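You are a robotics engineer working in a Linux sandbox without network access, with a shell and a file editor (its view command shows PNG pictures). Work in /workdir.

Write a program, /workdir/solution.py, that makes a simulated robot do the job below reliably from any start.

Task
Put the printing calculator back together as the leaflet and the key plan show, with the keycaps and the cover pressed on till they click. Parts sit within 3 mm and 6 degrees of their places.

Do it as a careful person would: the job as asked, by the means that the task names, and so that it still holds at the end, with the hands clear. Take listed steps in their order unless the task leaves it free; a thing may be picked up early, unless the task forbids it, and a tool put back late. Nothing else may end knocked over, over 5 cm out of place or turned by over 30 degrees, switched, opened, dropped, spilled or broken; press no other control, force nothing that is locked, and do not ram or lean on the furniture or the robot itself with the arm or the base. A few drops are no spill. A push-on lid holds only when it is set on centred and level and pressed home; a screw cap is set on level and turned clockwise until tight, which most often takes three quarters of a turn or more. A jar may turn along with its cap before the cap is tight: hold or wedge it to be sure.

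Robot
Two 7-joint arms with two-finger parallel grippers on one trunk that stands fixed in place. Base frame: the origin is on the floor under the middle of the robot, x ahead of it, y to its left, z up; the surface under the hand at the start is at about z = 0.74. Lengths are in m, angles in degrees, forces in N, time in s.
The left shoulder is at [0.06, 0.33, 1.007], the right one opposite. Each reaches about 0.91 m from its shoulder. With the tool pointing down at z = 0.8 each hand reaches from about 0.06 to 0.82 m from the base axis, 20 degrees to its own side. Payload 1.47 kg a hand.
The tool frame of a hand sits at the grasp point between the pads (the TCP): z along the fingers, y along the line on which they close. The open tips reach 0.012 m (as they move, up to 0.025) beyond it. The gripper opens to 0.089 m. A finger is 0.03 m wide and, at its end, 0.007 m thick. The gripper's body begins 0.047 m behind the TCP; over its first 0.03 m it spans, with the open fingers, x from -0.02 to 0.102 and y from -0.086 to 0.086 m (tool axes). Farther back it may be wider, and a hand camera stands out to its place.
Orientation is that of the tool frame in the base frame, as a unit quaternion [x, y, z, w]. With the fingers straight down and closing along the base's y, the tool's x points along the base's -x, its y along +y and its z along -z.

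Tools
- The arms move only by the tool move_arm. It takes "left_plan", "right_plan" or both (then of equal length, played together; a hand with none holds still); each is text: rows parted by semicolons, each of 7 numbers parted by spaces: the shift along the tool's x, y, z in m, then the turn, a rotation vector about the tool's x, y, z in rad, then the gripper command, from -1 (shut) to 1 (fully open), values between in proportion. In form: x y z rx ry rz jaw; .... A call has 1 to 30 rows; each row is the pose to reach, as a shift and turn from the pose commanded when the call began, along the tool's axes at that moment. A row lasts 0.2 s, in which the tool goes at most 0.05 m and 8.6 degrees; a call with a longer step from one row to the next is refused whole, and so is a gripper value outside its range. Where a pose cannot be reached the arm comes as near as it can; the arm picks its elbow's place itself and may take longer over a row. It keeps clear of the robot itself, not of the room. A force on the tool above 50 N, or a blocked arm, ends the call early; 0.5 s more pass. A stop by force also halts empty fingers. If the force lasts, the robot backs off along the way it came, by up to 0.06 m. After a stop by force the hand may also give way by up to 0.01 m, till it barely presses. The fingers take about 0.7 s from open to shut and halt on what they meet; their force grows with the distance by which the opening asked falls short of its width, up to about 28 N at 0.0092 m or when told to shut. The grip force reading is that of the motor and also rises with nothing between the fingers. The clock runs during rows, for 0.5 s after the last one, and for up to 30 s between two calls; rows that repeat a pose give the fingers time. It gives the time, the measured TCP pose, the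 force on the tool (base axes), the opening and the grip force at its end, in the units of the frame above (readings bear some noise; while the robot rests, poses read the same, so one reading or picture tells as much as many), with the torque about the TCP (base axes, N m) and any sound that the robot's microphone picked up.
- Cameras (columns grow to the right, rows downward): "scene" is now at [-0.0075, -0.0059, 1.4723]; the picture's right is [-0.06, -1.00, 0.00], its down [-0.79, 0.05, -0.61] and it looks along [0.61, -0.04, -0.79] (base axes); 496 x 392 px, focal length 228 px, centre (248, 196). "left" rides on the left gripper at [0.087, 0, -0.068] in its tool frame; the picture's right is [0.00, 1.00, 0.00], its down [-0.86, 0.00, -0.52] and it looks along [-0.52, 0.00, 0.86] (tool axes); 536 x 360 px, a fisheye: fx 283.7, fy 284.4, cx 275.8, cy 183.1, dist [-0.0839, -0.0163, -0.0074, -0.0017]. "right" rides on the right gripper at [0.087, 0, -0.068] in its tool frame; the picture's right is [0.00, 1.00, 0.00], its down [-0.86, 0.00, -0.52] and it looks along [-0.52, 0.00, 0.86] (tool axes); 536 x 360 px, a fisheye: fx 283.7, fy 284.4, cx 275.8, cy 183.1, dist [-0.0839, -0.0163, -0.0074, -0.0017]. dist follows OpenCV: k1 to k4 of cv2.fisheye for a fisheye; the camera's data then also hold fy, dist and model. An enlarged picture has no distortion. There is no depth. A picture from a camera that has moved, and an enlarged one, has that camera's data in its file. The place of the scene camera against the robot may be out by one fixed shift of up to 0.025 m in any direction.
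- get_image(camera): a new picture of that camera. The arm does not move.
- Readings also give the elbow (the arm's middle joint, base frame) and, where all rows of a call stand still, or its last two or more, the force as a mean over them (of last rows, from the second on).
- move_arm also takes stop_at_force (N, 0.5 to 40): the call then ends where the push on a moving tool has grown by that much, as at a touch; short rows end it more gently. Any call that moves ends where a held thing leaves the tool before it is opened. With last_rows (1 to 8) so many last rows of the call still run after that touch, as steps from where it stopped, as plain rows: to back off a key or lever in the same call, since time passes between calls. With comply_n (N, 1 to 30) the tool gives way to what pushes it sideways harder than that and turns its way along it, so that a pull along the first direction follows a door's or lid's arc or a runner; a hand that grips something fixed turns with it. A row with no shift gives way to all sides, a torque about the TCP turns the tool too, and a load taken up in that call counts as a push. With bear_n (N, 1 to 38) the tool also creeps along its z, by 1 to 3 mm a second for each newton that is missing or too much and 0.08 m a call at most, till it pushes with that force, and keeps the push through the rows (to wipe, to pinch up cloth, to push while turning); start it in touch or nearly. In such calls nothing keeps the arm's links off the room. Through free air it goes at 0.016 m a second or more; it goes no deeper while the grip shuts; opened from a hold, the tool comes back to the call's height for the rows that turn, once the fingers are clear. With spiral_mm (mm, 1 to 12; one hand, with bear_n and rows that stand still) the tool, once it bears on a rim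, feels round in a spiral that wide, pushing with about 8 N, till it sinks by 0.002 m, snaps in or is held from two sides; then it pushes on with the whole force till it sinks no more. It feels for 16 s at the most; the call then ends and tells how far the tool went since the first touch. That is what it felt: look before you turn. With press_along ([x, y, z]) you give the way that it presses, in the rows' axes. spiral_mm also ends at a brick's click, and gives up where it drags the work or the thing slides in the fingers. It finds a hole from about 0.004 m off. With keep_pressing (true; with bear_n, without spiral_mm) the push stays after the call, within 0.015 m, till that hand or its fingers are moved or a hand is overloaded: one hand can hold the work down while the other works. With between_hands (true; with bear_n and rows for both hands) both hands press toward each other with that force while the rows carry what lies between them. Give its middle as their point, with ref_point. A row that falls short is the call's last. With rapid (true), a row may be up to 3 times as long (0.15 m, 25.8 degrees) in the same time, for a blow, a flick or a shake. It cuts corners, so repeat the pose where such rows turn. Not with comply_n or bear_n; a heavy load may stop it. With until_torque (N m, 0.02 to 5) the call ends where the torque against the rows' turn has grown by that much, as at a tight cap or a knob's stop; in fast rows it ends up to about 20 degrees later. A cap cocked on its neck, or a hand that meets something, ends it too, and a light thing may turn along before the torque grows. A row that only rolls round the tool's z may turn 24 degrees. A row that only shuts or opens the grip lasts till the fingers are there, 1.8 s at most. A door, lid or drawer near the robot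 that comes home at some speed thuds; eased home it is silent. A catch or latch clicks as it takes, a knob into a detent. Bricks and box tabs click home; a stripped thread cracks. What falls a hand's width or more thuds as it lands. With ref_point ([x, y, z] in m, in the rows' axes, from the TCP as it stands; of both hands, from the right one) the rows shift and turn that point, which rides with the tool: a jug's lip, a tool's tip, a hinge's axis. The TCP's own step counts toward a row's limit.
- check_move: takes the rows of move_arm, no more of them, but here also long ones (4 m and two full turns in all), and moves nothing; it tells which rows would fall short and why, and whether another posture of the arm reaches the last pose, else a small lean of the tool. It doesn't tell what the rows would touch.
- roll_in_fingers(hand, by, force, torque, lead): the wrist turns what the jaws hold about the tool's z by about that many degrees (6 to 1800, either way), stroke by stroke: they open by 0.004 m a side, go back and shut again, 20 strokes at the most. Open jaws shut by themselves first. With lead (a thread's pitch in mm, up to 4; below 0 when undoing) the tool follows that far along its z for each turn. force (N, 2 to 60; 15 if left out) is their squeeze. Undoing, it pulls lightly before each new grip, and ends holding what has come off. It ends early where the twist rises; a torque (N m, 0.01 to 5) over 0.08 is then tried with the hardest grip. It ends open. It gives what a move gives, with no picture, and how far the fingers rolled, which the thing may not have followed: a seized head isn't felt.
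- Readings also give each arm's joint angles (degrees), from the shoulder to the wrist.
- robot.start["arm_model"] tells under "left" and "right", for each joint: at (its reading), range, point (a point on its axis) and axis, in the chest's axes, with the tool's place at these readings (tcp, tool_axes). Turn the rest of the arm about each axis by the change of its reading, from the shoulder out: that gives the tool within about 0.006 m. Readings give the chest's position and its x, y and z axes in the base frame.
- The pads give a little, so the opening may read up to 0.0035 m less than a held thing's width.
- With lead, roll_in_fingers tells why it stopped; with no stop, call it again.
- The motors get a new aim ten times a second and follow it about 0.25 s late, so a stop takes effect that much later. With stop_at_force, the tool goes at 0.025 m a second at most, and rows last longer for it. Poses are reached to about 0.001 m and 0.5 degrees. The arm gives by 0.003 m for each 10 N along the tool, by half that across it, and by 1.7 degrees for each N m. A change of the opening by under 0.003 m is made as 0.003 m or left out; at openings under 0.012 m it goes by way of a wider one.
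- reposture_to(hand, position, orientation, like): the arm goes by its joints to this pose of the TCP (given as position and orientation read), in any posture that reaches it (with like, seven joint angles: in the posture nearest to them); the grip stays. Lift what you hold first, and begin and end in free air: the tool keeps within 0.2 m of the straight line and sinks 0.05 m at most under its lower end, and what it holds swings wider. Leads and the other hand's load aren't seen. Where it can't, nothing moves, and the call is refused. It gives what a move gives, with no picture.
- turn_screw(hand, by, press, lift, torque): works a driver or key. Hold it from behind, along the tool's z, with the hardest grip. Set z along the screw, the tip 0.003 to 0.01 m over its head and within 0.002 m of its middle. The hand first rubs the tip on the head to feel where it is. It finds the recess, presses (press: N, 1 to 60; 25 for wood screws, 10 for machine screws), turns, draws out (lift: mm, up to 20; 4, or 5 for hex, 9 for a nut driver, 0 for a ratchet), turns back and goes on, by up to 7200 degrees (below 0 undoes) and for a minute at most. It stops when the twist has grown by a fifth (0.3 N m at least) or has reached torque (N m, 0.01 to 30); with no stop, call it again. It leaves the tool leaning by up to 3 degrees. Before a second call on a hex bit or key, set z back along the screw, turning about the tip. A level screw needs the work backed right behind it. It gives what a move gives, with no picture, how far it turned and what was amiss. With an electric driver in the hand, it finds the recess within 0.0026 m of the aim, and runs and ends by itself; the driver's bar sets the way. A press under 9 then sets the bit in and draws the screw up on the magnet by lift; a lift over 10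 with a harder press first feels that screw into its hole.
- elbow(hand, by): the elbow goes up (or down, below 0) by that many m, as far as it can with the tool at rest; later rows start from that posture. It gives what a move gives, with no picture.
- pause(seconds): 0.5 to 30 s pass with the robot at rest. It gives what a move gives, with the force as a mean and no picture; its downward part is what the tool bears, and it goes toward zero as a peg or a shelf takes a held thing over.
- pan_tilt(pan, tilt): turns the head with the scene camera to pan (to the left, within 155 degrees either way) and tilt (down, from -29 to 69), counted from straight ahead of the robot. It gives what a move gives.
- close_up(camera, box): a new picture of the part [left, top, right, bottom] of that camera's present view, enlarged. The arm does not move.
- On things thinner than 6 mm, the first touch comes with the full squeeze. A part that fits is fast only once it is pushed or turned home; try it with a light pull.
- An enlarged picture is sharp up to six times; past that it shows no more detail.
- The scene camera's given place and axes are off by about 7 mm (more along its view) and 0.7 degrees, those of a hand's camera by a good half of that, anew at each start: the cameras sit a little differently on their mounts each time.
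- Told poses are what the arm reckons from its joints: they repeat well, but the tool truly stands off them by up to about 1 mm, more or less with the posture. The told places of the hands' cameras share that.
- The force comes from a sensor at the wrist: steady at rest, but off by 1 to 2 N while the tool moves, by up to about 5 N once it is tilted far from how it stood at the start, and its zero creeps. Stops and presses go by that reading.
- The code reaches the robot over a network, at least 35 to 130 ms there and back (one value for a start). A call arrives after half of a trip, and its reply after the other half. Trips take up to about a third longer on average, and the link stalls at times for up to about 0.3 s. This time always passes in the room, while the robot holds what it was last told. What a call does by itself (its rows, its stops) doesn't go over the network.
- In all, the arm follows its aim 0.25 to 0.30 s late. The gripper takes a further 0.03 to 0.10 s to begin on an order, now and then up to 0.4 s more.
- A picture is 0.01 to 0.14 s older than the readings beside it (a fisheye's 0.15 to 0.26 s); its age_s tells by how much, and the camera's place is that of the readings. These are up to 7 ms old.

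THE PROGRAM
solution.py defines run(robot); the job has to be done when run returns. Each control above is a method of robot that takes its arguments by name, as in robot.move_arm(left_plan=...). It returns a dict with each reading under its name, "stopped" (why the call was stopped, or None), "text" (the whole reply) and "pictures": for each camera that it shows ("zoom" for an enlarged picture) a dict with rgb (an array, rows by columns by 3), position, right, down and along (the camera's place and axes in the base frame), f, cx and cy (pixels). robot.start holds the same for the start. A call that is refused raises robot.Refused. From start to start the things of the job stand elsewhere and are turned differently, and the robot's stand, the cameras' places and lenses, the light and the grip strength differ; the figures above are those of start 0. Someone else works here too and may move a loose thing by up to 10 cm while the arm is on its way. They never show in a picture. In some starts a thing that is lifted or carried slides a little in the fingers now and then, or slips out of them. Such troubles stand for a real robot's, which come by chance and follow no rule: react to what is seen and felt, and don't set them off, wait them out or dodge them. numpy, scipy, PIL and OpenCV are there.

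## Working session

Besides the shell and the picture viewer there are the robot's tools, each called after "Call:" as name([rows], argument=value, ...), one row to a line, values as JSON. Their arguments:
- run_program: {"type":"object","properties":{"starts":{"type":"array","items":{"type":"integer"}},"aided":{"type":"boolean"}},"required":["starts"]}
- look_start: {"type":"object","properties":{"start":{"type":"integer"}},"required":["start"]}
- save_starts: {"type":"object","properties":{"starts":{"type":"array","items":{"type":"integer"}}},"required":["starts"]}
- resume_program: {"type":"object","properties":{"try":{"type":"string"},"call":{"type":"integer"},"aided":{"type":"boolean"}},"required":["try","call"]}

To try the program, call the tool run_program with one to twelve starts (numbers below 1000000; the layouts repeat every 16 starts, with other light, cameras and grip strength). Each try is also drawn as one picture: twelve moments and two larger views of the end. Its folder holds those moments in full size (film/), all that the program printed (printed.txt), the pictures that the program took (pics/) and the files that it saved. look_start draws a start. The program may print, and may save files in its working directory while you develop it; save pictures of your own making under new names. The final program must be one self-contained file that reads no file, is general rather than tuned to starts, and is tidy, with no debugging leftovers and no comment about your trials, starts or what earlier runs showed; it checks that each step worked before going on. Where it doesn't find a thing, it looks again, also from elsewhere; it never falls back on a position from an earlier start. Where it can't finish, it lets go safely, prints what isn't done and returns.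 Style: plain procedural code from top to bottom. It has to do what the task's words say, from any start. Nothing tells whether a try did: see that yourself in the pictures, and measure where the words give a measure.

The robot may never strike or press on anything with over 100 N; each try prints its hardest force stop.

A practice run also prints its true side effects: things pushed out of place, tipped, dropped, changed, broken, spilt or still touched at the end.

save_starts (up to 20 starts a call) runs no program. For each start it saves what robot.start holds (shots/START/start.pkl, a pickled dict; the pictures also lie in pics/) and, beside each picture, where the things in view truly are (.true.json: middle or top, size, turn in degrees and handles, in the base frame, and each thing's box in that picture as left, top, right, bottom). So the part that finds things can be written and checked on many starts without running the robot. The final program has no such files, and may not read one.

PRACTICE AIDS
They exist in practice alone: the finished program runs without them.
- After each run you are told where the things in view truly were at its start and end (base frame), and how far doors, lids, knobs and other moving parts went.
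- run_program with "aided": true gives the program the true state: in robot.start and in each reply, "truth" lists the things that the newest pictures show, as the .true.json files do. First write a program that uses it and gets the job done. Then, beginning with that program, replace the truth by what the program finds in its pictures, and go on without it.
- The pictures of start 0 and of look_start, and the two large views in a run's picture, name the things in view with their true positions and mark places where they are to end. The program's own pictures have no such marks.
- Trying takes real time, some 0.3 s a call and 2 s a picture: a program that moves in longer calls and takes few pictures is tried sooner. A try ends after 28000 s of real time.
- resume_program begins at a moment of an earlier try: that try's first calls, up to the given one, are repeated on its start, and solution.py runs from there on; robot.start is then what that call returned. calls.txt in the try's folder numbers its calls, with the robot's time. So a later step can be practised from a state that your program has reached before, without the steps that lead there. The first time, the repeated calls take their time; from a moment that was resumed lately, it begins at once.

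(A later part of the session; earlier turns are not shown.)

```bash
cd /workdir && cat src/j_hands.py
```

```text
# ---------------------------------------------------------------- picking up and letting go

def holds_on(job, way):
    return -2 < finger_gap(job, way.hand) - way.grip.width < way.grip.play


def lower(job, hand, tool, force, pace=2.0):
    """Lowers the tool to this pose unless it touches something; gives the height by which it stays above it."""
    arrived = follow(job, hand, [tool], pace=pace, stop_at_force=force)
    short = tool_pose(job, hand)[2, 3] - tool[2, 3]
    if arrived and short > 1.5:
        follow(job, hand, [shift(z=-short) @ tool], pace=pace, stop_at_force=force)
    return tool_pose(job, hand)[2, 3] - tool[2, 3]


def let_go(job, hand, rise=HOVER):
    follow(job, hand, [], min(finger_gap(job, hand) + 6, FULL_GAP))
    follow(job, hand, [shift(z=rise) @ job.aim[hand]], pace=15)


def let_go_here(job, hand):
    """Lowers what the hand holds till it touches something, and lets go."""
    lower(job, hand, shift(z=TABLE - job.aim[hand][2, 3]) @ job.aim[hand], 4, pace=5)
    let_go(job, hand)


def grasp(job, way):
    """Comes down from the hover and shuts the fingers on the thing; tells whether it is between them."""
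    hand, tool = way.hand, way.start @ way.grip.pose
    along_pads = unit(np.cross(np.cross(DOWN, tool[:3, 1]), tool[:3, 1]))
    follow(job, hand, [shift(*along_pads * min(kind_of(way.name).size[2] + 10, HOVER)) @ tool], pace=20)
    short = lower(job, hand, tool, 6, pace=5)
    tell(job, hand, "   down short %.1f" % short)  # DBG
    if short < 2:
        follow(job, hand, [], 0)
        way.held = inv(tool_pose(job, hand)) @ way.start
        way.held[1, 3] = 0
        tell(job, hand, "   shut")  # DBG
        if holds_on(job, way):
            return True
    let_go(job, hand)
    return False


def pick(job, way):
    """Finds the part anew from the hover, takes it and lifts it; tells whether it is held."""
    name, hand, grip = way.name, way.hand, way.grip
    P("   plan", name, hand, "cost %.1f" % way.cost, six(grip.pose), np.round(wrist(job, hand, way.start @ grip.pose)), np.round(wrist(job, hand, way.goal @ grip.pose)), way.goal[:3, 3])  # DBG
    if not go(job, hand, shift(z=HOVER) @ way.start @ grip.pose, grip.gap):
        tell(job, hand, "   GO FAILED", True)  # DBG
        return False
    if not look_again(job, hand, name):
        return False
    start = nearest(alike(name, job.loose[name]), way.start)
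    if apart(start, way.start)[1] > 20:
        return False
    way.start = start
    if room(job, start @ grip.pose, grip.gap, obstacles(job, but=name)) < 0 or not grasp(job, way):
        return False
    del job.loose[name]
    follow(job, hand, [shift(z=HOVER) @ job.aim[hand]], pace=15, stop_at_force=12)
    tell(job, hand, "   lifted", job.reading["stopped"])  # DBG
    if job.reading["stopped"]:
        let_go(job, hand)
    return holds_on(job, way)


def put_down(job, way, pose):
    """Sets the held part down in this pose; tells whether it then shows there."""
    tool = pose @ inv(way.held)
    arrived = any(holds_on(job, way) and go(job, way.hand, shift(z=HOVER) @ tool) for _ in range(2))
    tell(job, way.hand, "   put down", not arrived)  # DBG
    if not holds_on(job, way):
        return False
    if not arrived:
        let_go_here(job, way.hand)
        return False
    follow(job, way.hand, [shift(z=20) @ tool], pace=15)
    lower(job, way.hand, tool, 4, pace=4)
    tell(job, way.hand, "   set down")  # DBG
    let_go(job, way.hand)
    job.loose[way.name] = frame(pose[:3, 3]) @ turn("z", heading(pose)) if kind_of(way.name).round else pose
    return look_again(job, way.hand, way.name)


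def carry(job, way):
    """Moves a part the given way, if there is one; tells whether it got there."""
    done = way is not None and pick(job, way) and put_down(job, way, way.goal)
    if way and not done:
        job.failed.append((way.hand, id(way.grip)))
    return done


def nudge(job, name):
    """Slides a part to where it is easier to grip, if that can be done; tells whether it shows again afterwards."""
    way = way_to_slide(job, name)
    P("   nudge", name, way and (way.hand, way.move, six(inv(job.calculator) @ way.tool)))  # DBG
    if not (way and go(job, way.hand, shift(z=HOVER) @ way.tool, 0)):
        return False
    hand = way.hand
    follow(job, hand, [shift(z=12) @ way.tool], pace=15)
    touched = lower(job, hand, shift(z=-5) @ way.tool, 3) > 1.5
    tell(job, hand, "   touched %s at %.1f" % (touched, (tool_pose(job, hand) - way.tool)[2, 3]))  # DBG
    if touched:
        follow(job, hand, [shift(*way.stroke) @ job.aim[hand]], pace=2.5, bear_n=4, press_along=(DOWN @ way.tool[:3, :3]).tolist())
        tell(job, hand, "   slid")  # DBG
        job.aim[hand] = tool_pose(job, hand)
    follow(job, hand, [shift(z=HOVER) @ job.aim[hand]], pace=15)
    inspect(job, name, shift(*way.move * touched) @ job.loose.pop(name))
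    return name in job.loose


def measure_held(job, way):
    """Notes how the part sits in the fingers now; tells whether it shows there."""
    tool, kind = tool_pose(job, way.hand), kind_of(way.name)
    view = close_up(job, way.hand, apply(tool @ way.held, box(kind.size + 20)))
    axes = abs(way.held[:3, :3].T)
    sigma = leeway(way.name, axes @ (3, 1.5, 3), axes @ (1.5, 8, 1.5))
    reaches = (1.4 * kind.grain, 0.8 * kind.grain, 0.7, 0.4)
    best, best_share = None, kind.clear - 0.1
    for x, z in sorted(places_near((0, 0), 9, 3), key=norm):
        start = tool @ shift(x, 0, z) @ way.held
        pose, share = fit([view], start, edges_of(way.name), sigma, reaches)
        if share > best_share:
            best, best_share = pose, share + 0.03
        if share > kind.clear:
            break
    P("   held", way.name, "share %.2f" % (best_share - 0.03), (x, z), "change", best is not None and six(inv(tool) @ best @ inv(way.held) @ shift(*way.held[:3, 3])) - np.r_[way.held[:3, 3], 0, 0, 0])  # DBG
    snap("held " + way.name, view, tool @ way.held if best is None else best, tool)  # DBG
    if best is None:
        return False
    if way.name in STEMS:
        best = fit([view], best, edges_of(way.name) + [edge(CAP_BODY, None, 0.3)], sigma, reaches[1:])[0]
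    way.held = inv(tool) @ best
    return True


# ---------------------------------------------------------------- putting a part on the calculator

# Where to feel for a seat: along the pads, which is how the camera looks and is least sure, and across them.
TRIALS = [(0, 0), (1, 0), (-1, 0), (0, 0.8), (0, -0.8), (2, 0), (-2, 0), (1, -0.8), (-1, 0.8), (1, 0.8), (-1, -0.8),
          (3, 0), (-3, 0), (0, 1.6), (0, -1.6)]


def put_on(job, way):
    """Sets the held part into its seat, feeling for it round the measured place; tells whether it went in."""
    hand, kind = way.hand, kind_of(way.name)
    seat = inv(job.calculator) @ shift(z=-kind.free) @ way.goal

    def tool_for(height, along=0, across=0):
        tool = job.calculator @ shift(z=height) @ seat @ inv(way.held)
        return shift(*along * np.cross(DOWN, tool[:3, 1]) + across * tool[:3, 1]) @ tool

    def measured():
        return (holds_on(job, way) and measure_held(job, way)
                and measure_calculator(job, hand, [(tool_pose(job, hand) @ way.held, box(kind.size))]))

    arrived = go(job, hand, tool_for(kind.rim + 24))
    tell(job, hand, "   arrived", not arrived)  # DBG
    if not (arrived and measured()):
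        return False
    follow(job, hand, [tool_for(kind.rim + 4)], pace=5, stop_at_force=6)
    job.heard = ""
    for count, aside in enumerate(TRIALS):
        if count % 4 == 0 and not measured():
            return False
        follow(job, hand, [tool_for(kind.rim + 2.5, *aside)], pace=10)
        short = lower(job, hand, tool_for(kind.free, *aside), 6)
        tell(job, hand, "   trial %s short %.1f" % (np.array(aside,float), short))  # DBG
        if not holds_on(job, way):
            return False
        if short < 2.3:
            before = way.held
            if way.name in STEMS and not (measure_held(job, way) and apart(before, way.held)[1] < 5):
                return False
            let_go(job, hand, 20)
            return True
        follow(job, hand, [shift(z=3) @ job.aim[hand]], pace=10)
    return False


def clicked(job):
    return "snap" in job.heard or "click" in job.heard


def press(job, name):
    """Presses on the part with the shut fingertips till it clicks; tells whether it did."""
    kind = kind_of(name)
    top = SEATS[name] @ shift(z=kind.size[2] / 2)
    touch = fingertips_on(job, [job.calculator @ top], obstacles(job))
    if not touch:
        return False
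    hand, tips = touch
    above = job.calculator @ shift(z=kind.free + 9) @ top @ tips
    distance, angle = apart(above, job.aim[hand])
    if angle < 15 and distance < 40:
        arrived = follow(job, hand, [], 0) and follow(job, hand, [above], pace=15)
    else:
        arrived = go(job, hand, above, 0)
    if not (arrived and measure_calculator(job, hand, [(job.calculator @ shift(z=kind.free) @ SEATS[name], box(kind.size))])):
        return False
    tool = job.calculator @ top @ tips
    follow(job, hand, [shift(z=kind.free + 6) @ tool], pace=10)
    for force in (20, 30, 40):
        follow(job, hand, [shift(z=-22) @ tool], pace=2, stop_at_force=force)
        tell(job, hand, "   press %d at %.1f" % (force, (tool_pose(job, hand) - tool)[2, 3]))  # DBG
        follow(job, hand, [shift(z=4) @ tool], pace=10)
        if clicked(job):
            break
    follow(job, hand, [shift(z=HOVER) @ tool], pace=20)
    follow(job, hand, [], 40)
    return clicked(job)


def in_seat(job, name, pose, pressed):
    """Whether the part is in its seat in this pose; till it has been pressed, it may stand higher and less straight."""
    seat, slack = job.calculator @ SEATS[name], kind_of(name).free * (not pressed)
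    seat[2, 3] += np.clip(pose[2, 3] - seat[2, 3], 0, slack)
    distance, angle = apart(seat, nearest(alike(name, pose), seat))
    return distance < 2.7 and angle < 5.5 + slack / 2


def shows_seated(job, hand, name, pressed):
    """Whether the hand's camera shows the part in its seat."""
    kind = kind_of(name)
    if not (hand and measure_calculator(job, hand, [(job.calculator @ SEATS[name], box(kind.size))])):
        return False
    seat, sigma = job.calculator @ SEATS[name], leeway(name, (1, 1, 2), 2)
    view = close_up(job, hand, apply(seat, box(kind.size + 16)))
    for height in [0] if pressed else np.arange(0, kind.free + 1, 3):
        pose, share = fit([view], shift(z=height) @ seat, edges_of(name), sigma, (2.5, 1.5, 0.8, 0.5), calculator_blocks(job))
        P("   seated", name, "share %.2f" % share, six(inv(seat) @ pose), pressed, height)  # DBG
        if not height: snap("seated " + name, view, pose, seat)  # DBG
        if share > 0.55 and in_seat(job, name, pose, pressed):
            return True
    return False


def sits_right(job, name, pressed):
    """Whether the part shows in its seat, from where the hand is or else from other sides."""
    place = (job.calculator @ SEATS[name])[:3, 3]
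    hand = min(HANDS, key=lambda hand: norm(job.aim[hand][:3, 3] - place))
    if norm(job.aim[hand][:3, 3] - place) < 120 and shows_seated(job, hand, name, pressed):
        return True
    return any(shows_seated(job, look_down_on(job, place, side), name, pressed) for side in SIDES)
```

```bash
cd /workdir && cat src/g_plan.py src/k_run.py
```

```text
# ---------------------------------------------------------------- choosing grips

OPENING, HOVER = 8, 45.0
PITCHES = (0, 10, -10, 20, -20, 30, -30, 40, -40, 50, -50)


def tool_on(yaw, pitch, gap, spare):
    """The tool pose whose fingers end level with the origin, pitched about the line on which they close.

    The lower corner of pitched pads lies spare mm beyond the origin.
    """
    pose = turn("z", yaw) @ turn("y", 180 + pitch)
    side = np.sign(-pitch)
    corner = apply(pose, (13 * side, 0, tip_length(gap) - 3))
    return shift(*np.r_[unit(pose[:2, 0]) * side * spare, 3] - corner) @ pose


def grip_at(pose, width, cost=0.0, opening=OPENING, play=2):
    """A way to hold a part: the tool's pose in the part's frame, the width between the pads, and their gap before.

    The shut pads may stand wider by play.
    """
    return SimpleNamespace(pose=pose, width=width, cost=cost, gap=width + opening, play=play)


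@cache
def grips_of(name):
    """The ways to hold a part that stands upright."""
    kind, grips = kind_of(name), []
    for (yaw, width, depth, along), flip, pitch in product(kind.holds, (0, 180), PITCHES):
        run = abs(apply(turn("z", yaw), kind.size)[0])
        pose = turn("z", yaw) @ shift(along, 0, kind.size[2] / 2 - depth) @ tool_on(flip, pitch, width, min(13, run / 4))
        grips.append(grip_at(pose, width, abs(along) / 15 + abs(depth - kind.holds[0][2]) / 4))
    return grips


@cache
def corner_grips(name):
    """Grips across a corner of the part, by which it can be turned from one face onto the next."""
    grips = []
    for yaw, over, flip, pitch in product(range(0, 360, 90), (0, 180), (0, 180), (35, 55)):
        axes = turn("z", yaw) @ turn("x", over)
        size = size_in(name, inv(axes))
        tool = turn("y", 180 + pitch) @ turn("z", flip)
        x, _, z = 4.2 - size / 2 - apply(tool, grid((-13, 13), [0], tip_length(size[1]) - 3)).min(0)
        if size[1] + OPENING < FULL_GAP and not (kind_of(name).round and yaw % 180):
            grips.append(grip_at(axes @ shift(x, 0, z) @ tool, size[1]))
    return grips


@cache
def tight_grips(name, face):
    """Grips from this face with just the tips or corners of the pads, for a part that lies between other things."""
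    grips = []
    for yaw, depth, along, flip, pitch in product((0, 90), (9, 6.5, 4.5), (0, -5, 5), (0, 180), PITCHES):
        axes = inv(FACES_UP[face]) @ turn("z", yaw)
        size = size_in(name, inv(axes))
        pose = axes @ shift(along, 0, size[2] / 2 - depth) @ tool_on(flip, pitch, size[1], 0)
        grips += [grip_at(pose, size[1], (9 - depth) / 1.5 + abs(along) / 10 + (OPENING - opening) / 4, opening)
                  for opening in (OPENING, 4)]
    return grips


@cache
def slanting_grips(name):
    """Grips that meet a long part at a slant, for more reach."""
    kind, grips = kind_of(name), []
    for part, flip, pitch in product((0.6, -0.6, 1, -1), (0, 180), PITCHES):
        slant = turn("z", 40 * part) @ shift(z=-5) if kind.round else turn("x", 16 * part)
        pose = slant @ tool_on(flip, pitch, kind.size[1], 13)
        grips.append(grip_at(pose, kind.size[1], 2 * abs(part), 40 if kind.round else 16, play=6))
    return grips


def strain(job, hand, tools):
    """How awkward each pose is for this arm; infinite where it, or the hover above it, is out of reach."""
    stretch, spin = wrist(job, hand, tools)
    lean = np.degrees(np.arccos(np.clip(-tools[..., 2, 2], -1, 1)))
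    across = np.maximum(-SIDE[hand] * tools[..., 1, 3], 0)
    cost = (lean / 10 + 4 * np.maximum(-tools[..., 2, 0], 0) + (spin / 130) ** 2 + np.maximum(stretch - 610, 0) / 30
            + (across / 150) ** 2)
    return np.where(reaches(job, hand, tools) & reaches(job, hand, shift(z=HOVER) @ tools) & (lean < 68), cost, np.inf)


def cramp(job, tool, gap, blocks):
    """How tight it is round the gripper; infinite where it would touch something."""
    space = room(job, tool, gap, blocks)
    return np.inf if space < 0.5 else max(4 - space, 0) / 2


def alike(name, pose):
    """The poses in which the part lies just as it does in this one."""
    rolls = (0, 15, -15) if kind_of(name).round else (0,)
    turns = (0,) if name in STEMS else range(0, 360, kind_of(name).period)
    return [pose @ turn("z", yaw) @ turn("x", roll) for yaw in turns for roll in rolls]


def plan(job, name, start, goal, grips=None):
    """The easiest way to carry a part from the start to the goal; None if there is none."""
    grips = grips or (corner_grips(name) if tumbled(name, start) or tumbled(name, goal) else grips_of(name))
    poses = [np.array(alike(name, end)) for end in (start, goal)]
    tools = [np.array([options @ grip.pose for grip in grips]) for options in poses]
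    costs = np.array([strain(job, hand, tools[0])[:, :, None] + strain(job, hand, tools[1])[:, None] for hand in HANDS])
    costs += [[[[grip.cost + 2 * job.failed.count((hand, id(grip)))]] for grip in grips] for hand in HANDS]
    blocks = obstacles(job, but=name)
    tightness = cache(lambda end, g, i: cramp(job, tools[end][g, i], grips[g].gap, blocks))
    best, best_cost = None, np.inf
    for h, g, i, j in zip(*np.unravel_index(costs.argsort(None), costs.shape)):
        cost = costs[h, g, i, j]
        for end, option in enumerate((i, j)):
            if cost < best_cost:
                cost += tightness(end, g, option)
        if cost < best_cost:
            best_cost = cost
            best = SimpleNamespace(cost=cost, name=name, hand=HANDS[h], grip=grips[g], start=poses[0][i], goal=poses[1][j])
    return best


def way_to_seat(job, name, start):
    return plan(job, name, start, job.calculator @ shift(z=kind_of(name).free) @ SEATS[name])


def free_places(job, name, yaw, keep_clear):
    """A few places on the table with room for the part, turned so, and for the gripper round it; the handiest first."""
    length, width, height = kind_of(name).size
    places = grid(range(300, 701, 20), range(-480, 481, 20), TABLE + height / 2)
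    spine = apply(turn("z", yaw), grid(np.linspace(-0.5, 0.5, 5) * max(length - width, 0), [0], 0))
    points = (spine[:, None] + places).reshape(-1, 3)
    borders = np.minimum(shows(job.map, job.map.to_edge, points), shows(job.map, job.map.to_boards, points))
    space = np.minimum(distances(points, obstacles(job, but=name) + keep_clear), borders - 30)
    space = space.reshape(len(spine), -1).min(0) - 0.7 * width
    costs = np.maximum(45 - space, 0) / 8 + norm(places[:, :2] - (480, 0), axis=1) / 100
    costs[space < 15] = np.inf
    chosen = []
    while len(chosen) < 5 and costs.min() < np.inf:
        chosen.append(places[costs.argmin()])
        costs[norm(places - chosen[-1], axis=1) < 90] = np.inf
    return chosen


def cost_of(way):
    return way.cost if way else np.inf


def way_aside(job, name, keep_clear=(), falls=FACES_UP[:1], onward=lambda pose: 0, grips=None):
    """The easiest way to a free place on the table, counting what onward gives as the cost of going on from there."""
    best, best_cost = None, np.inf
    for yaw in heading(job.loose[name]) + np.arange(0, 360 if name in STEMS else kind_of(name).period, 45):
        for (rank, place), fall in product(enumerate(free_places(job, name, yaw, list(keep_clear))), falls):
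            goal = lying(name, place, yaw, fall)
            way = plan(job, name, job.loose[name], goal, grips)
            cost = cost_of(way) + rank / 2
            if cost < best_cost:
                cost += onward(goal)
            if cost < best_cost:
                best, best_cost = way, cost
    return best


def way_upright(job, name):
    """A way to lay a fallen part upright, or else onto a side from which it can be."""
    def onward(pose):
        return min(cost_of(plan(job, name, pose, lying(name, pose[:3, 3], yaw))) for yaw in range(0, 360, 45))

    return way_aside(job, name) or way_aside(job, name, falls=FALLS[1:], onward=onward)


def way_out(job, name):
    """A way to take a part that no plain grip gets at, and to lay it on the table with the same face up."""
    start, blocks = job.loose[name], obstacles(job, but=name)
    if name in ("platen", "cover", "roll"):
        return None if name == "roll" else way_aside(job, name, grips=slanting_grips(name))
    face = face_up(start)
    grips = [grip for grip in tight_grips(name, face) if cramp(job, start @ grip.pose, grip.gap, blocks) < np.inf]
    grips = sorted(grips, key=lambda grip: grip.cost)[:150]
    return way_aside(job, name, falls=[FACES_UP[face]], grips=grips) if grips else None


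def fingertips_on(job, places, blocks):
    """The hand, and the tool's pose on a place, by which the shut fingertips best bear on these; None if they can't."""
    options = list(product(HANDS, [tool_on(yaw, pitch, 0, 0) for yaw in range(0, 360, 90) for pitch in PITCHES[:9]]))
    costs = [sum(strain(job, hand, place @ tips) + cramp(job, place @ tips, 0, blocks) for place in places)
             + sum(apart(places[0] @ tips, job.aim[hand])) / 60 for hand, tips in options]
    return options[np.argmin(costs)] if min(costs) < np.inf else None


def way_to_slide(job, name):
    """The best way to slide or roll a part, with the fingertips on its top, to where it is easier to grip; or None."""
    kind, start, blocks = kind_of(name), job.loose[name], obstacles(job, but=name)
    grips = tight_grips(name, face_up(start)) if kind.falls is FALLS else None
    core = apply(start, core_of(name))
    height = (kind.size / 2 / (abs(start[2, :3]) + 1e-9)).min()
    top = shift(*start[:3, 3] - height * DOWN) @ turn("z", heading(start if kind.round else job.calculator))
    if distances(core + 5 * DOWN, [(job.calculator, corners) for corners in KEY_BLOCKS]).min() == 0:
        return None

    def overlap(move):
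        return np.count_nonzero(distances(core + move, blocks) == 0)

    def over_case(move):
        return (abs(apply(inv(job.calculator), start[:3, 3] + move)[:2]) < CASE.max(0)[:2] - 5).all()

    best, best_cost = None, cost_of(plan(job, name, start, start, grips)) - 1
    for bearing in (90, 270) if kind.round else range(0, 360, 45):
        for length in (3, 5, 7, 9, 11, 13, 16, 20, 25, 32, 40):
            move = (top @ turn("z", bearing))[:3, 0] * length
            if length / 15 > best_cost or over_case(move) != over_case(0) or overlap(move) > overlap(0):
                break
            cost = length / 15 + cost_of(plan(job, name, shift(*move) @ start, shift(*move) @ start, grips))
            roll = move * kind.round
            places = [shift(*(move + roll) * part - roll / 2) @ top for part in (0, 0.5, 1)]
            touch = cost < best_cost and fingertips_on(job, places, blocks)
            if touch:
                best, best_cost = SimpleNamespace(hand=touch[0], tool=places[0] @ touch[1], stroke=move + roll, move=move), cost
    return best


# ---------------------------------------------------------------- the job

ATTEMPTS = 10
HANDY_SEAT = 700


def begin(robot):
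    job = SimpleNamespace(robot=robot, reading=robot.start, heard="", gap={}, aim={}, shoulder={}, seat={},
                          mount={camera: np.eye(4) for camera in HANDS + ("scene",)}, lens=dict(robot.start["pictures"]),
                          map=None, calculator=np.eye(4), rest=None, loose={}, fitted=[], failed=[], silent=set())
    for hand in HANDS:
        job.gap[hand] = FULL_GAP
        job.aim[hand] = tool_pose(job, hand)
        job.seat[hand] = inv(job.aim[hand]) @ camera_pose(job.lens[hand])
        job.shoulder[hand] = (np.array(robot.start["chest position"]) + robot.start["arm_model"][hand]["point"][0]) * 1000
    return job


def get_ready(job):
    """Finds the calculator, calibrates the cameras on it and finds the parts."""
    for pan in (0, 0, 15, -15):
        if map_table(job, pan):
            before = job.calculator
            if all(calibrate(job, hand) for hand in HANDS) and calibrate_scene(job, before) and survey(job):
                sweep(job)
                return True
    return False


def seat_distance(job):
    """How far the farthest seat is from the nearer shoulder."""
    return max(min(norm((job.calculator @ seat)[:2, 3] - job.shoulder[hand][:2]) for hand in HANDS) for seat in SEATS.values())


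def near(job, blocks, distance):
    """The loose parts within this distance of the blocks, the nearest first."""
    gaps = {name: distances(apply(pose, lattice(box(kind_of(name).size), 10)), blocks).min() for name, pose in job.loose.items()}
    return sorted((name for name in gaps if gaps[name] < distance), key=gaps.get)


def make_room(job, name, goal=None):
    """Moves away one of the parts that lie close to this one, or to its goal; tells whether it did."""
    size, poses = kind_of(name).size, [pose for pose in (job.loose[name], goal) if pose is not None]
    for other in near(job, [(pose, box(size)) for pose in poses], 55):
        way = other != name and way_aside(job, other, [(pose, box(size + 100)) for pose in poses])
        if way:
            return carry(job, way)
    return False


def lay_aside(job, name, keep_clear=()):
    """Takes a part to a free place, or a neighbour if that is in the way; tells whether the part has gone there."""
    way = way_aside(job, name, keep_clear) if name in job.loose else None
    if name in job.loose and not way:
        make_room(job, name)
    return carry(job, way)


def best_lane(job):
    """Where the calculator can be drawn nearer with the fewest parts in its way: the pull and the blocks that it sweeps."""
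    lanes = []
    for aside in (0, 0.4, -0.4, 0.8, -0.8, 1.5, -1.5):
        pull = np.array([-1, aside, 0]) * max(seat_distance(job) - HANDY_SEAT, 60)
        swept = [(shift(*pull * part) @ job.calculator, CASE) for part in np.linspace(0.2, 1, 5)]
        if (shows(job.map, job.map.to_edge, apply(swept[-1][0], CASE * (1, 1, 0))).min() > 15
                and all(distances(apply(pose, lattice(corners, 10)), swept).min() > 10 for pose, corners in rest_blocks(job))):
            lanes.append((len(near(job, swept, 22)) + 5 * abs(aside), pull, swept))
    return lanes and min(lanes, key=lambda lane: lane[0])[1:]


def draw_near(job, pull, swept):
    """Clears the lane and pulls the calculator along it by its cartridge holder or a fork."""
    P("draw near", pull, near(job, swept, 22))  # DBG
    if not all(lay_aside(job, name, swept) for name in near(job, swept, 22)):
        return
    way = min((plan(job, name, job.calculator @ at, job.calculator @ at) for name, at in HANDLES.items()), key=cost_of)
    if not (way and go(job, way.hand, shift(z=HOVER) @ way.start @ way.grip.pose, way.grip.gap)
            and measure_calculator(job, way.hand)):
        return
    way.start = job.calculator @ HANDLES[way.name]
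    if grasp(job, way):
        follow(job, way.hand, [shift(*pull) @ job.aim[way.hand]], pace=5, stop_at_force=20)
        tell(job, way.hand, "   pulled by " + way.name)  # DBG
        follow(job, way.hand, [tool_pose(job, way.hand)])
        let_go(job, way.hand)


def supposing(job, **changes):
    return SimpleNamespace(**{**vars(job), **changes})


def grip_cost(job, name, pose, fitted):
    """How hard it would be to hold the part in this pose, with just these parts on the calculator and none about."""
    return cost_of(plan(supposing(job, fitted=fitted, loose={}), name, pose, pose))


def earlier(name):
    return list(SEATS)[:list(SEATS).index(name)]


def too_far(job):
    """Whether the calculator stands so far off that a seat, or a part that lies behind it, is hard to get at."""
    drawn = supposing(job, calculator=shift(-200) @ job.calculator)
    return (any(grip_cost(job, name, job.calculator @ shift(z=kind_of(name).free) @ seat, earlier(name)) > 10
                for name, seat in SEATS.items() if seat_distance(job) > HANDY_SEAT)
            or any(grip_cost(drawn, name, pose, []) < np.inf == grip_cost(job, name, pose, [])
                   for name, pose in job.loose.items() if pose[0, 3] > max(job.calculator[0, 3], HANDY_SEAT)))


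def hemmed_in(job, name):
    """Whether the parts that go on the calculator before this one would keep the fingers from it."""
    return grip_cost(job, name, job.loose[name], earlier(name)) > grip_cost(job, name, job.loose[name], []) + 3


def prepare(job):
    """Brings the calculator within reach, and takes away the parts that lie too close to it."""
    for _ in range(ATTEMPTS):
        lane = too_far(job) and best_lane(job)
        if lane:
            draw_near(job, *lane)
        elif all(lay_aside(job, name) for name in [name for name in job.loose if hemmed_in(job, name)]):
            return
        survey(job)


def way_to_better(job, name, present):
    """A way to lay the part where going on to its seat costs clearly less than at present."""
    def onward(place):
        cost = cost_of(way_to_seat(job, name, place))
        return cost if cost < present - 3 else np.inf

    if tumbled(name, job.loose[name]):
        return aloft(name, job.loose[name]) and way_out(job, name) or way_upright(job, name)
    return way_aside(job, name, onward=onward)


def choose_way(job, name):
    """The way to the seat, after the part or others have been laid better where that is needed."""
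    for _ in range(6):
        pose = job.loose[name]
        direct = None if tumbled(name, pose) else way_to_seat(job, name, pose)
        aside = None if cost_of(direct) < 7 else way_to_better(job, name, cost_of(direct))
        if cost_of(direct) >= 7: P("   direct", cost_of(direct), "aside", cost_of(aside), "tumbled", tumbled(name, pose))  # DBG
        if direct and not aside:
            return direct
        aside = aside or way_out(job, name)
        if aside:
            moved = carry(job, aside)
        else:
            wished = way_to_better(supposing(job, loose={name: pose}), name, np.inf)
            moved = make_room(job, name, wished and wished.goal) or nudge(job, name)
        if not moved:
            break
    return None


def press_home(job, name):
    """Presses a part in its seat till it clicks, if it is one that does; tells whether it is home."""
    job.silent.discard(name)
    if not kind_of(name).clicks or press(job, name) or survey(job) and press(job, name):
        return True
    job.silent.add(name)
    return sits_right(job, name, pressed=True)


def fit_part(job, name):
    """Takes the part to its seat, presses it home if it is to click, and checks it; tells whether it is done."""
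    job.heard = ""
    for attempt in range(ATTEMPTS):
        P("=====", name, attempt, job.reading["time"])  # DBG
        if (attempt or name not in job.loose) and not survey(job):
            continue
        for search in (search_calculator, sweep):
            if name not in job.loose:
                search(job)
        if name not in job.loose:
            return False
        if in_seat(job, name, job.loose[name], pressed=False):
            del job.loose[name]
            if press_home(job, name):
                return True
            continue
        way = choose_way(job, name)
        if not way:
            continue
        if pick(job, way):
            if not put_on(job, way):
                put_down(job, way, way.start)
            elif sits_right(job, name, pressed=False) and press_home(job, name):
                return True
        P("   FAILED", name)  # DBG
        job.failed.append((way.hand, id(way.grip)))
    return False


def assemble(job):
    """Fits the parts in their order, and looks at the end whether those in sight are all still in their seats."""
    for _ in range(2):
        for name in SEATS:
            if name not in job.fitted:
                if not fit_part(job, name):
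                    return
                job.fitted.append(name)
        P("===== final check", job.reading["time"])  # DBG
        job.fitted = [name for name in SEATS if name in ("platen", "cartridge") or sits_right(job, name, pressed=True)]
        if len(job.fitted) == len(SEATS):
            return


def run(robot):
    job = begin(robot)
    try:
        if get_ready(job):
            P("loose", {n: p[:3, 3].round().tolist() + [round(heading(p))] for n, p in job.loose.items()})  # DBG
            save(job)  # DBG
            prepare(job)
            assemble(job)
    except robot.Refused as refusal:
        print("The robot refused a move:", refusal)
    for hand in HANDS:
        if job.gap[hand] == 0 and finger_gap(job, hand) > 5:
            let_go_here(job, hand)
        park(job, hand)
    undone = [name for name in SEATS if name not in job.fitted]
    print("Not fitted: " + ", ".join(undone) if undone else "All parts are in their seats.")
    if job.silent:
        print("No click heard from: " + ", ".join(sorted(job.silent)))
```

```bash
cd /workdir && ls runs/027_start13 runs/027_start13/film; grep -n -E " 25[5-9]\.| 26[0-4]\." runs/027_start13/calls.txt | cut -c1-600; sed -n 150,215p runs/027_start13/out.txt | cut -c1-220 | grep -v '\[#'
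```

```text
runs/027_start13:
calls.txt
film
film.png
job.pkl
out.txt
pics
printed.txt
solution.py
views.pkl

runs/027_start13/film:
00_0s.png
01_47s.png
02_92s.png
03_135s.png
04_212s.png
05_325s.png
06_529s.png
07_632s.png
08_825s.png
09_1010s.png
10_1185s.png
11_1421s.png
197:197 256.4 s move_arm
198:198 258.6 s move_arm
199:199 260.0 s move_arm
200:200 260.8 s move_arm
201:201 262.6 s move_arm
202:202 263.9 s move_arm
   FAILED platen
===== platen 3 318.4
   calculator found 0.8851063829787233
   rest 0.7664854526519775
survey: kept ['cover', 'roll', 'cartridge', '7', '1', '9', '5', '8', '0', '6', '4', '3', '00', '2', '.'] leads [('platen', [392.0, -60.0])]
   calc share 0.93 change [-0.05 -0.61  0.11  0.08 -0.06  0.01]
   calc share 0.86 change [-0.02  0.13 -0.16 -0.01 -0.05  0.01]
   calc share 0.94 change [ 0.03  0.12 -0.14  0.02  0.04 -0.02]
   calc share 0.90 change [-0.02  0.07  0.26 -0.1   0.06  0.02]
   spotted 0.5511082038283348
   located platen 4 share 0.71 [398.04 -62.35 778.4    0.13  -0.18  70.66] off [ 6.44 -2.24 -3.88] up [ 0. -0.  1.]
   direct inf aside inf tumbled False
   nudge platen ('right', array([ 8.49, -2.98,  0.  ]), array([ -21.79,   56.18,   70.2 , -179.86,   -0.84,    0.35]))
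      (stop [])
   touched True at 0.1 r t 393.5 err [0. 0. 0.] 0.00 F [0.3, 0.0, 0.2] gap 0.0 STOP   q 
   slid r t 396.1 err [-0.08  0.16 -0.1 ] 0.00 F [0.5, 0.1, 3.2] gap 0.0    q 
   calc share 0.90 change [ 0.23 -0.5  -0.01  0.02 -0.08 -0.03]
   calc share 0.85 change [-0.24  0.43 -0.15  0.08 -0.03  0.07]
   calc share 0.92 change [ 0.33 -0.1  -0.06 -0.03  0.04 -0.07]
   calc share 0.84 change [-0.46  0.27  0.05 -0.1   0.09  0.01]
   spotted 0.5919269025325775
   located platen 4 share 0.79 [404.95 -67.52 778.16   0.12  -0.17  70.54] off [-1.58 -2.19 -0.24] up [ 0. -0.  1.]
   plan platen right cost 2.0 [ -0.     0.    22.54   0.   180.     0.  ] [359.  33.] [367.  34.] [417.59 -71.82 783.68]
   located platen 1 share 0.75 [405.01 -67.68 778.27   0.53  -0.75  70.52] off [ 0.06 -0.17  0.11] up [ 0.01 -0.    1.  ]
   down short 0.1 r t 435.8 err [0.3  0.   0.09] 0.23 F [0.3, 0.2, 0.3] gap 0.0236    q 
   shut r t 437.0 err [0.4  0.   0.19] 0.31 F [0.2, 0.1, 0.5] gap 0.016    q 
   lifted r t 439.8 err [-0.1   0.1  -0.01] 0.23 F [0.2, 0.5, -0.5] gap 0.016    q 
   arrived r t 443.8 err [-0.21 -0.05  0.19] 0.11 F [0.2, 0.5, -0.2] gap 0.016    q 
   held platen share 0.94 (0.0, 0.0) change [ 0.22  0.38  0.29 -0.    1.13 -0.11]
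   calc share 0.82 change [ 0.01  0.07  0.37  0.06 -0.05 -0.  ]
   held platen share 0.93 (0.0, 0.0) change [ 0.17 -0.51  0.42 -0.   -0.04 -0.04]
   calc share 0.85 change [-0.17  0.32 -0.05 -0.02  0.01 -0.04]
   trial [0. 0.] short 0.6 r t 450.1 err [0.4  0.2  0.56] 0.08 F [-0.4, 0.0, 0.7] gap 0.016    q 
   calc share 0.83 change [ 0.31 -0.32 -0.12  0.   -0.02  0.01]
   seated platen share 0.66 [ 0.36 -0.4   1.62 -0.    0.08  0.05] False 0
===== cartridge 0 452.7
   plan cartridge right cost 0.7 [   0.    -0.    24.9 -180.     0.     0. ] [549.  86.] [424.  30.] [440.8   -7.66 781.6 ]
   spotted 0.9979239702224731
   located cartridge 1 share 0.97 [ 678.81 -247.38  751.07   -0.01   -0.01   93.54] off [-0.65 -0.65 -0.13] up [-0. -0.  1.]
   down short 0.1 r t 463.9 err [ 0.2  -0.22  0.13] 0.22 F [-0.3, 0.6, 0.5] gap 0.038    q 
   shut r t 465.1 err [ 0.2  -0.22  0.33] 0.22 F [-0.3, 0.3, 0.8] gap 0.03    q 
```

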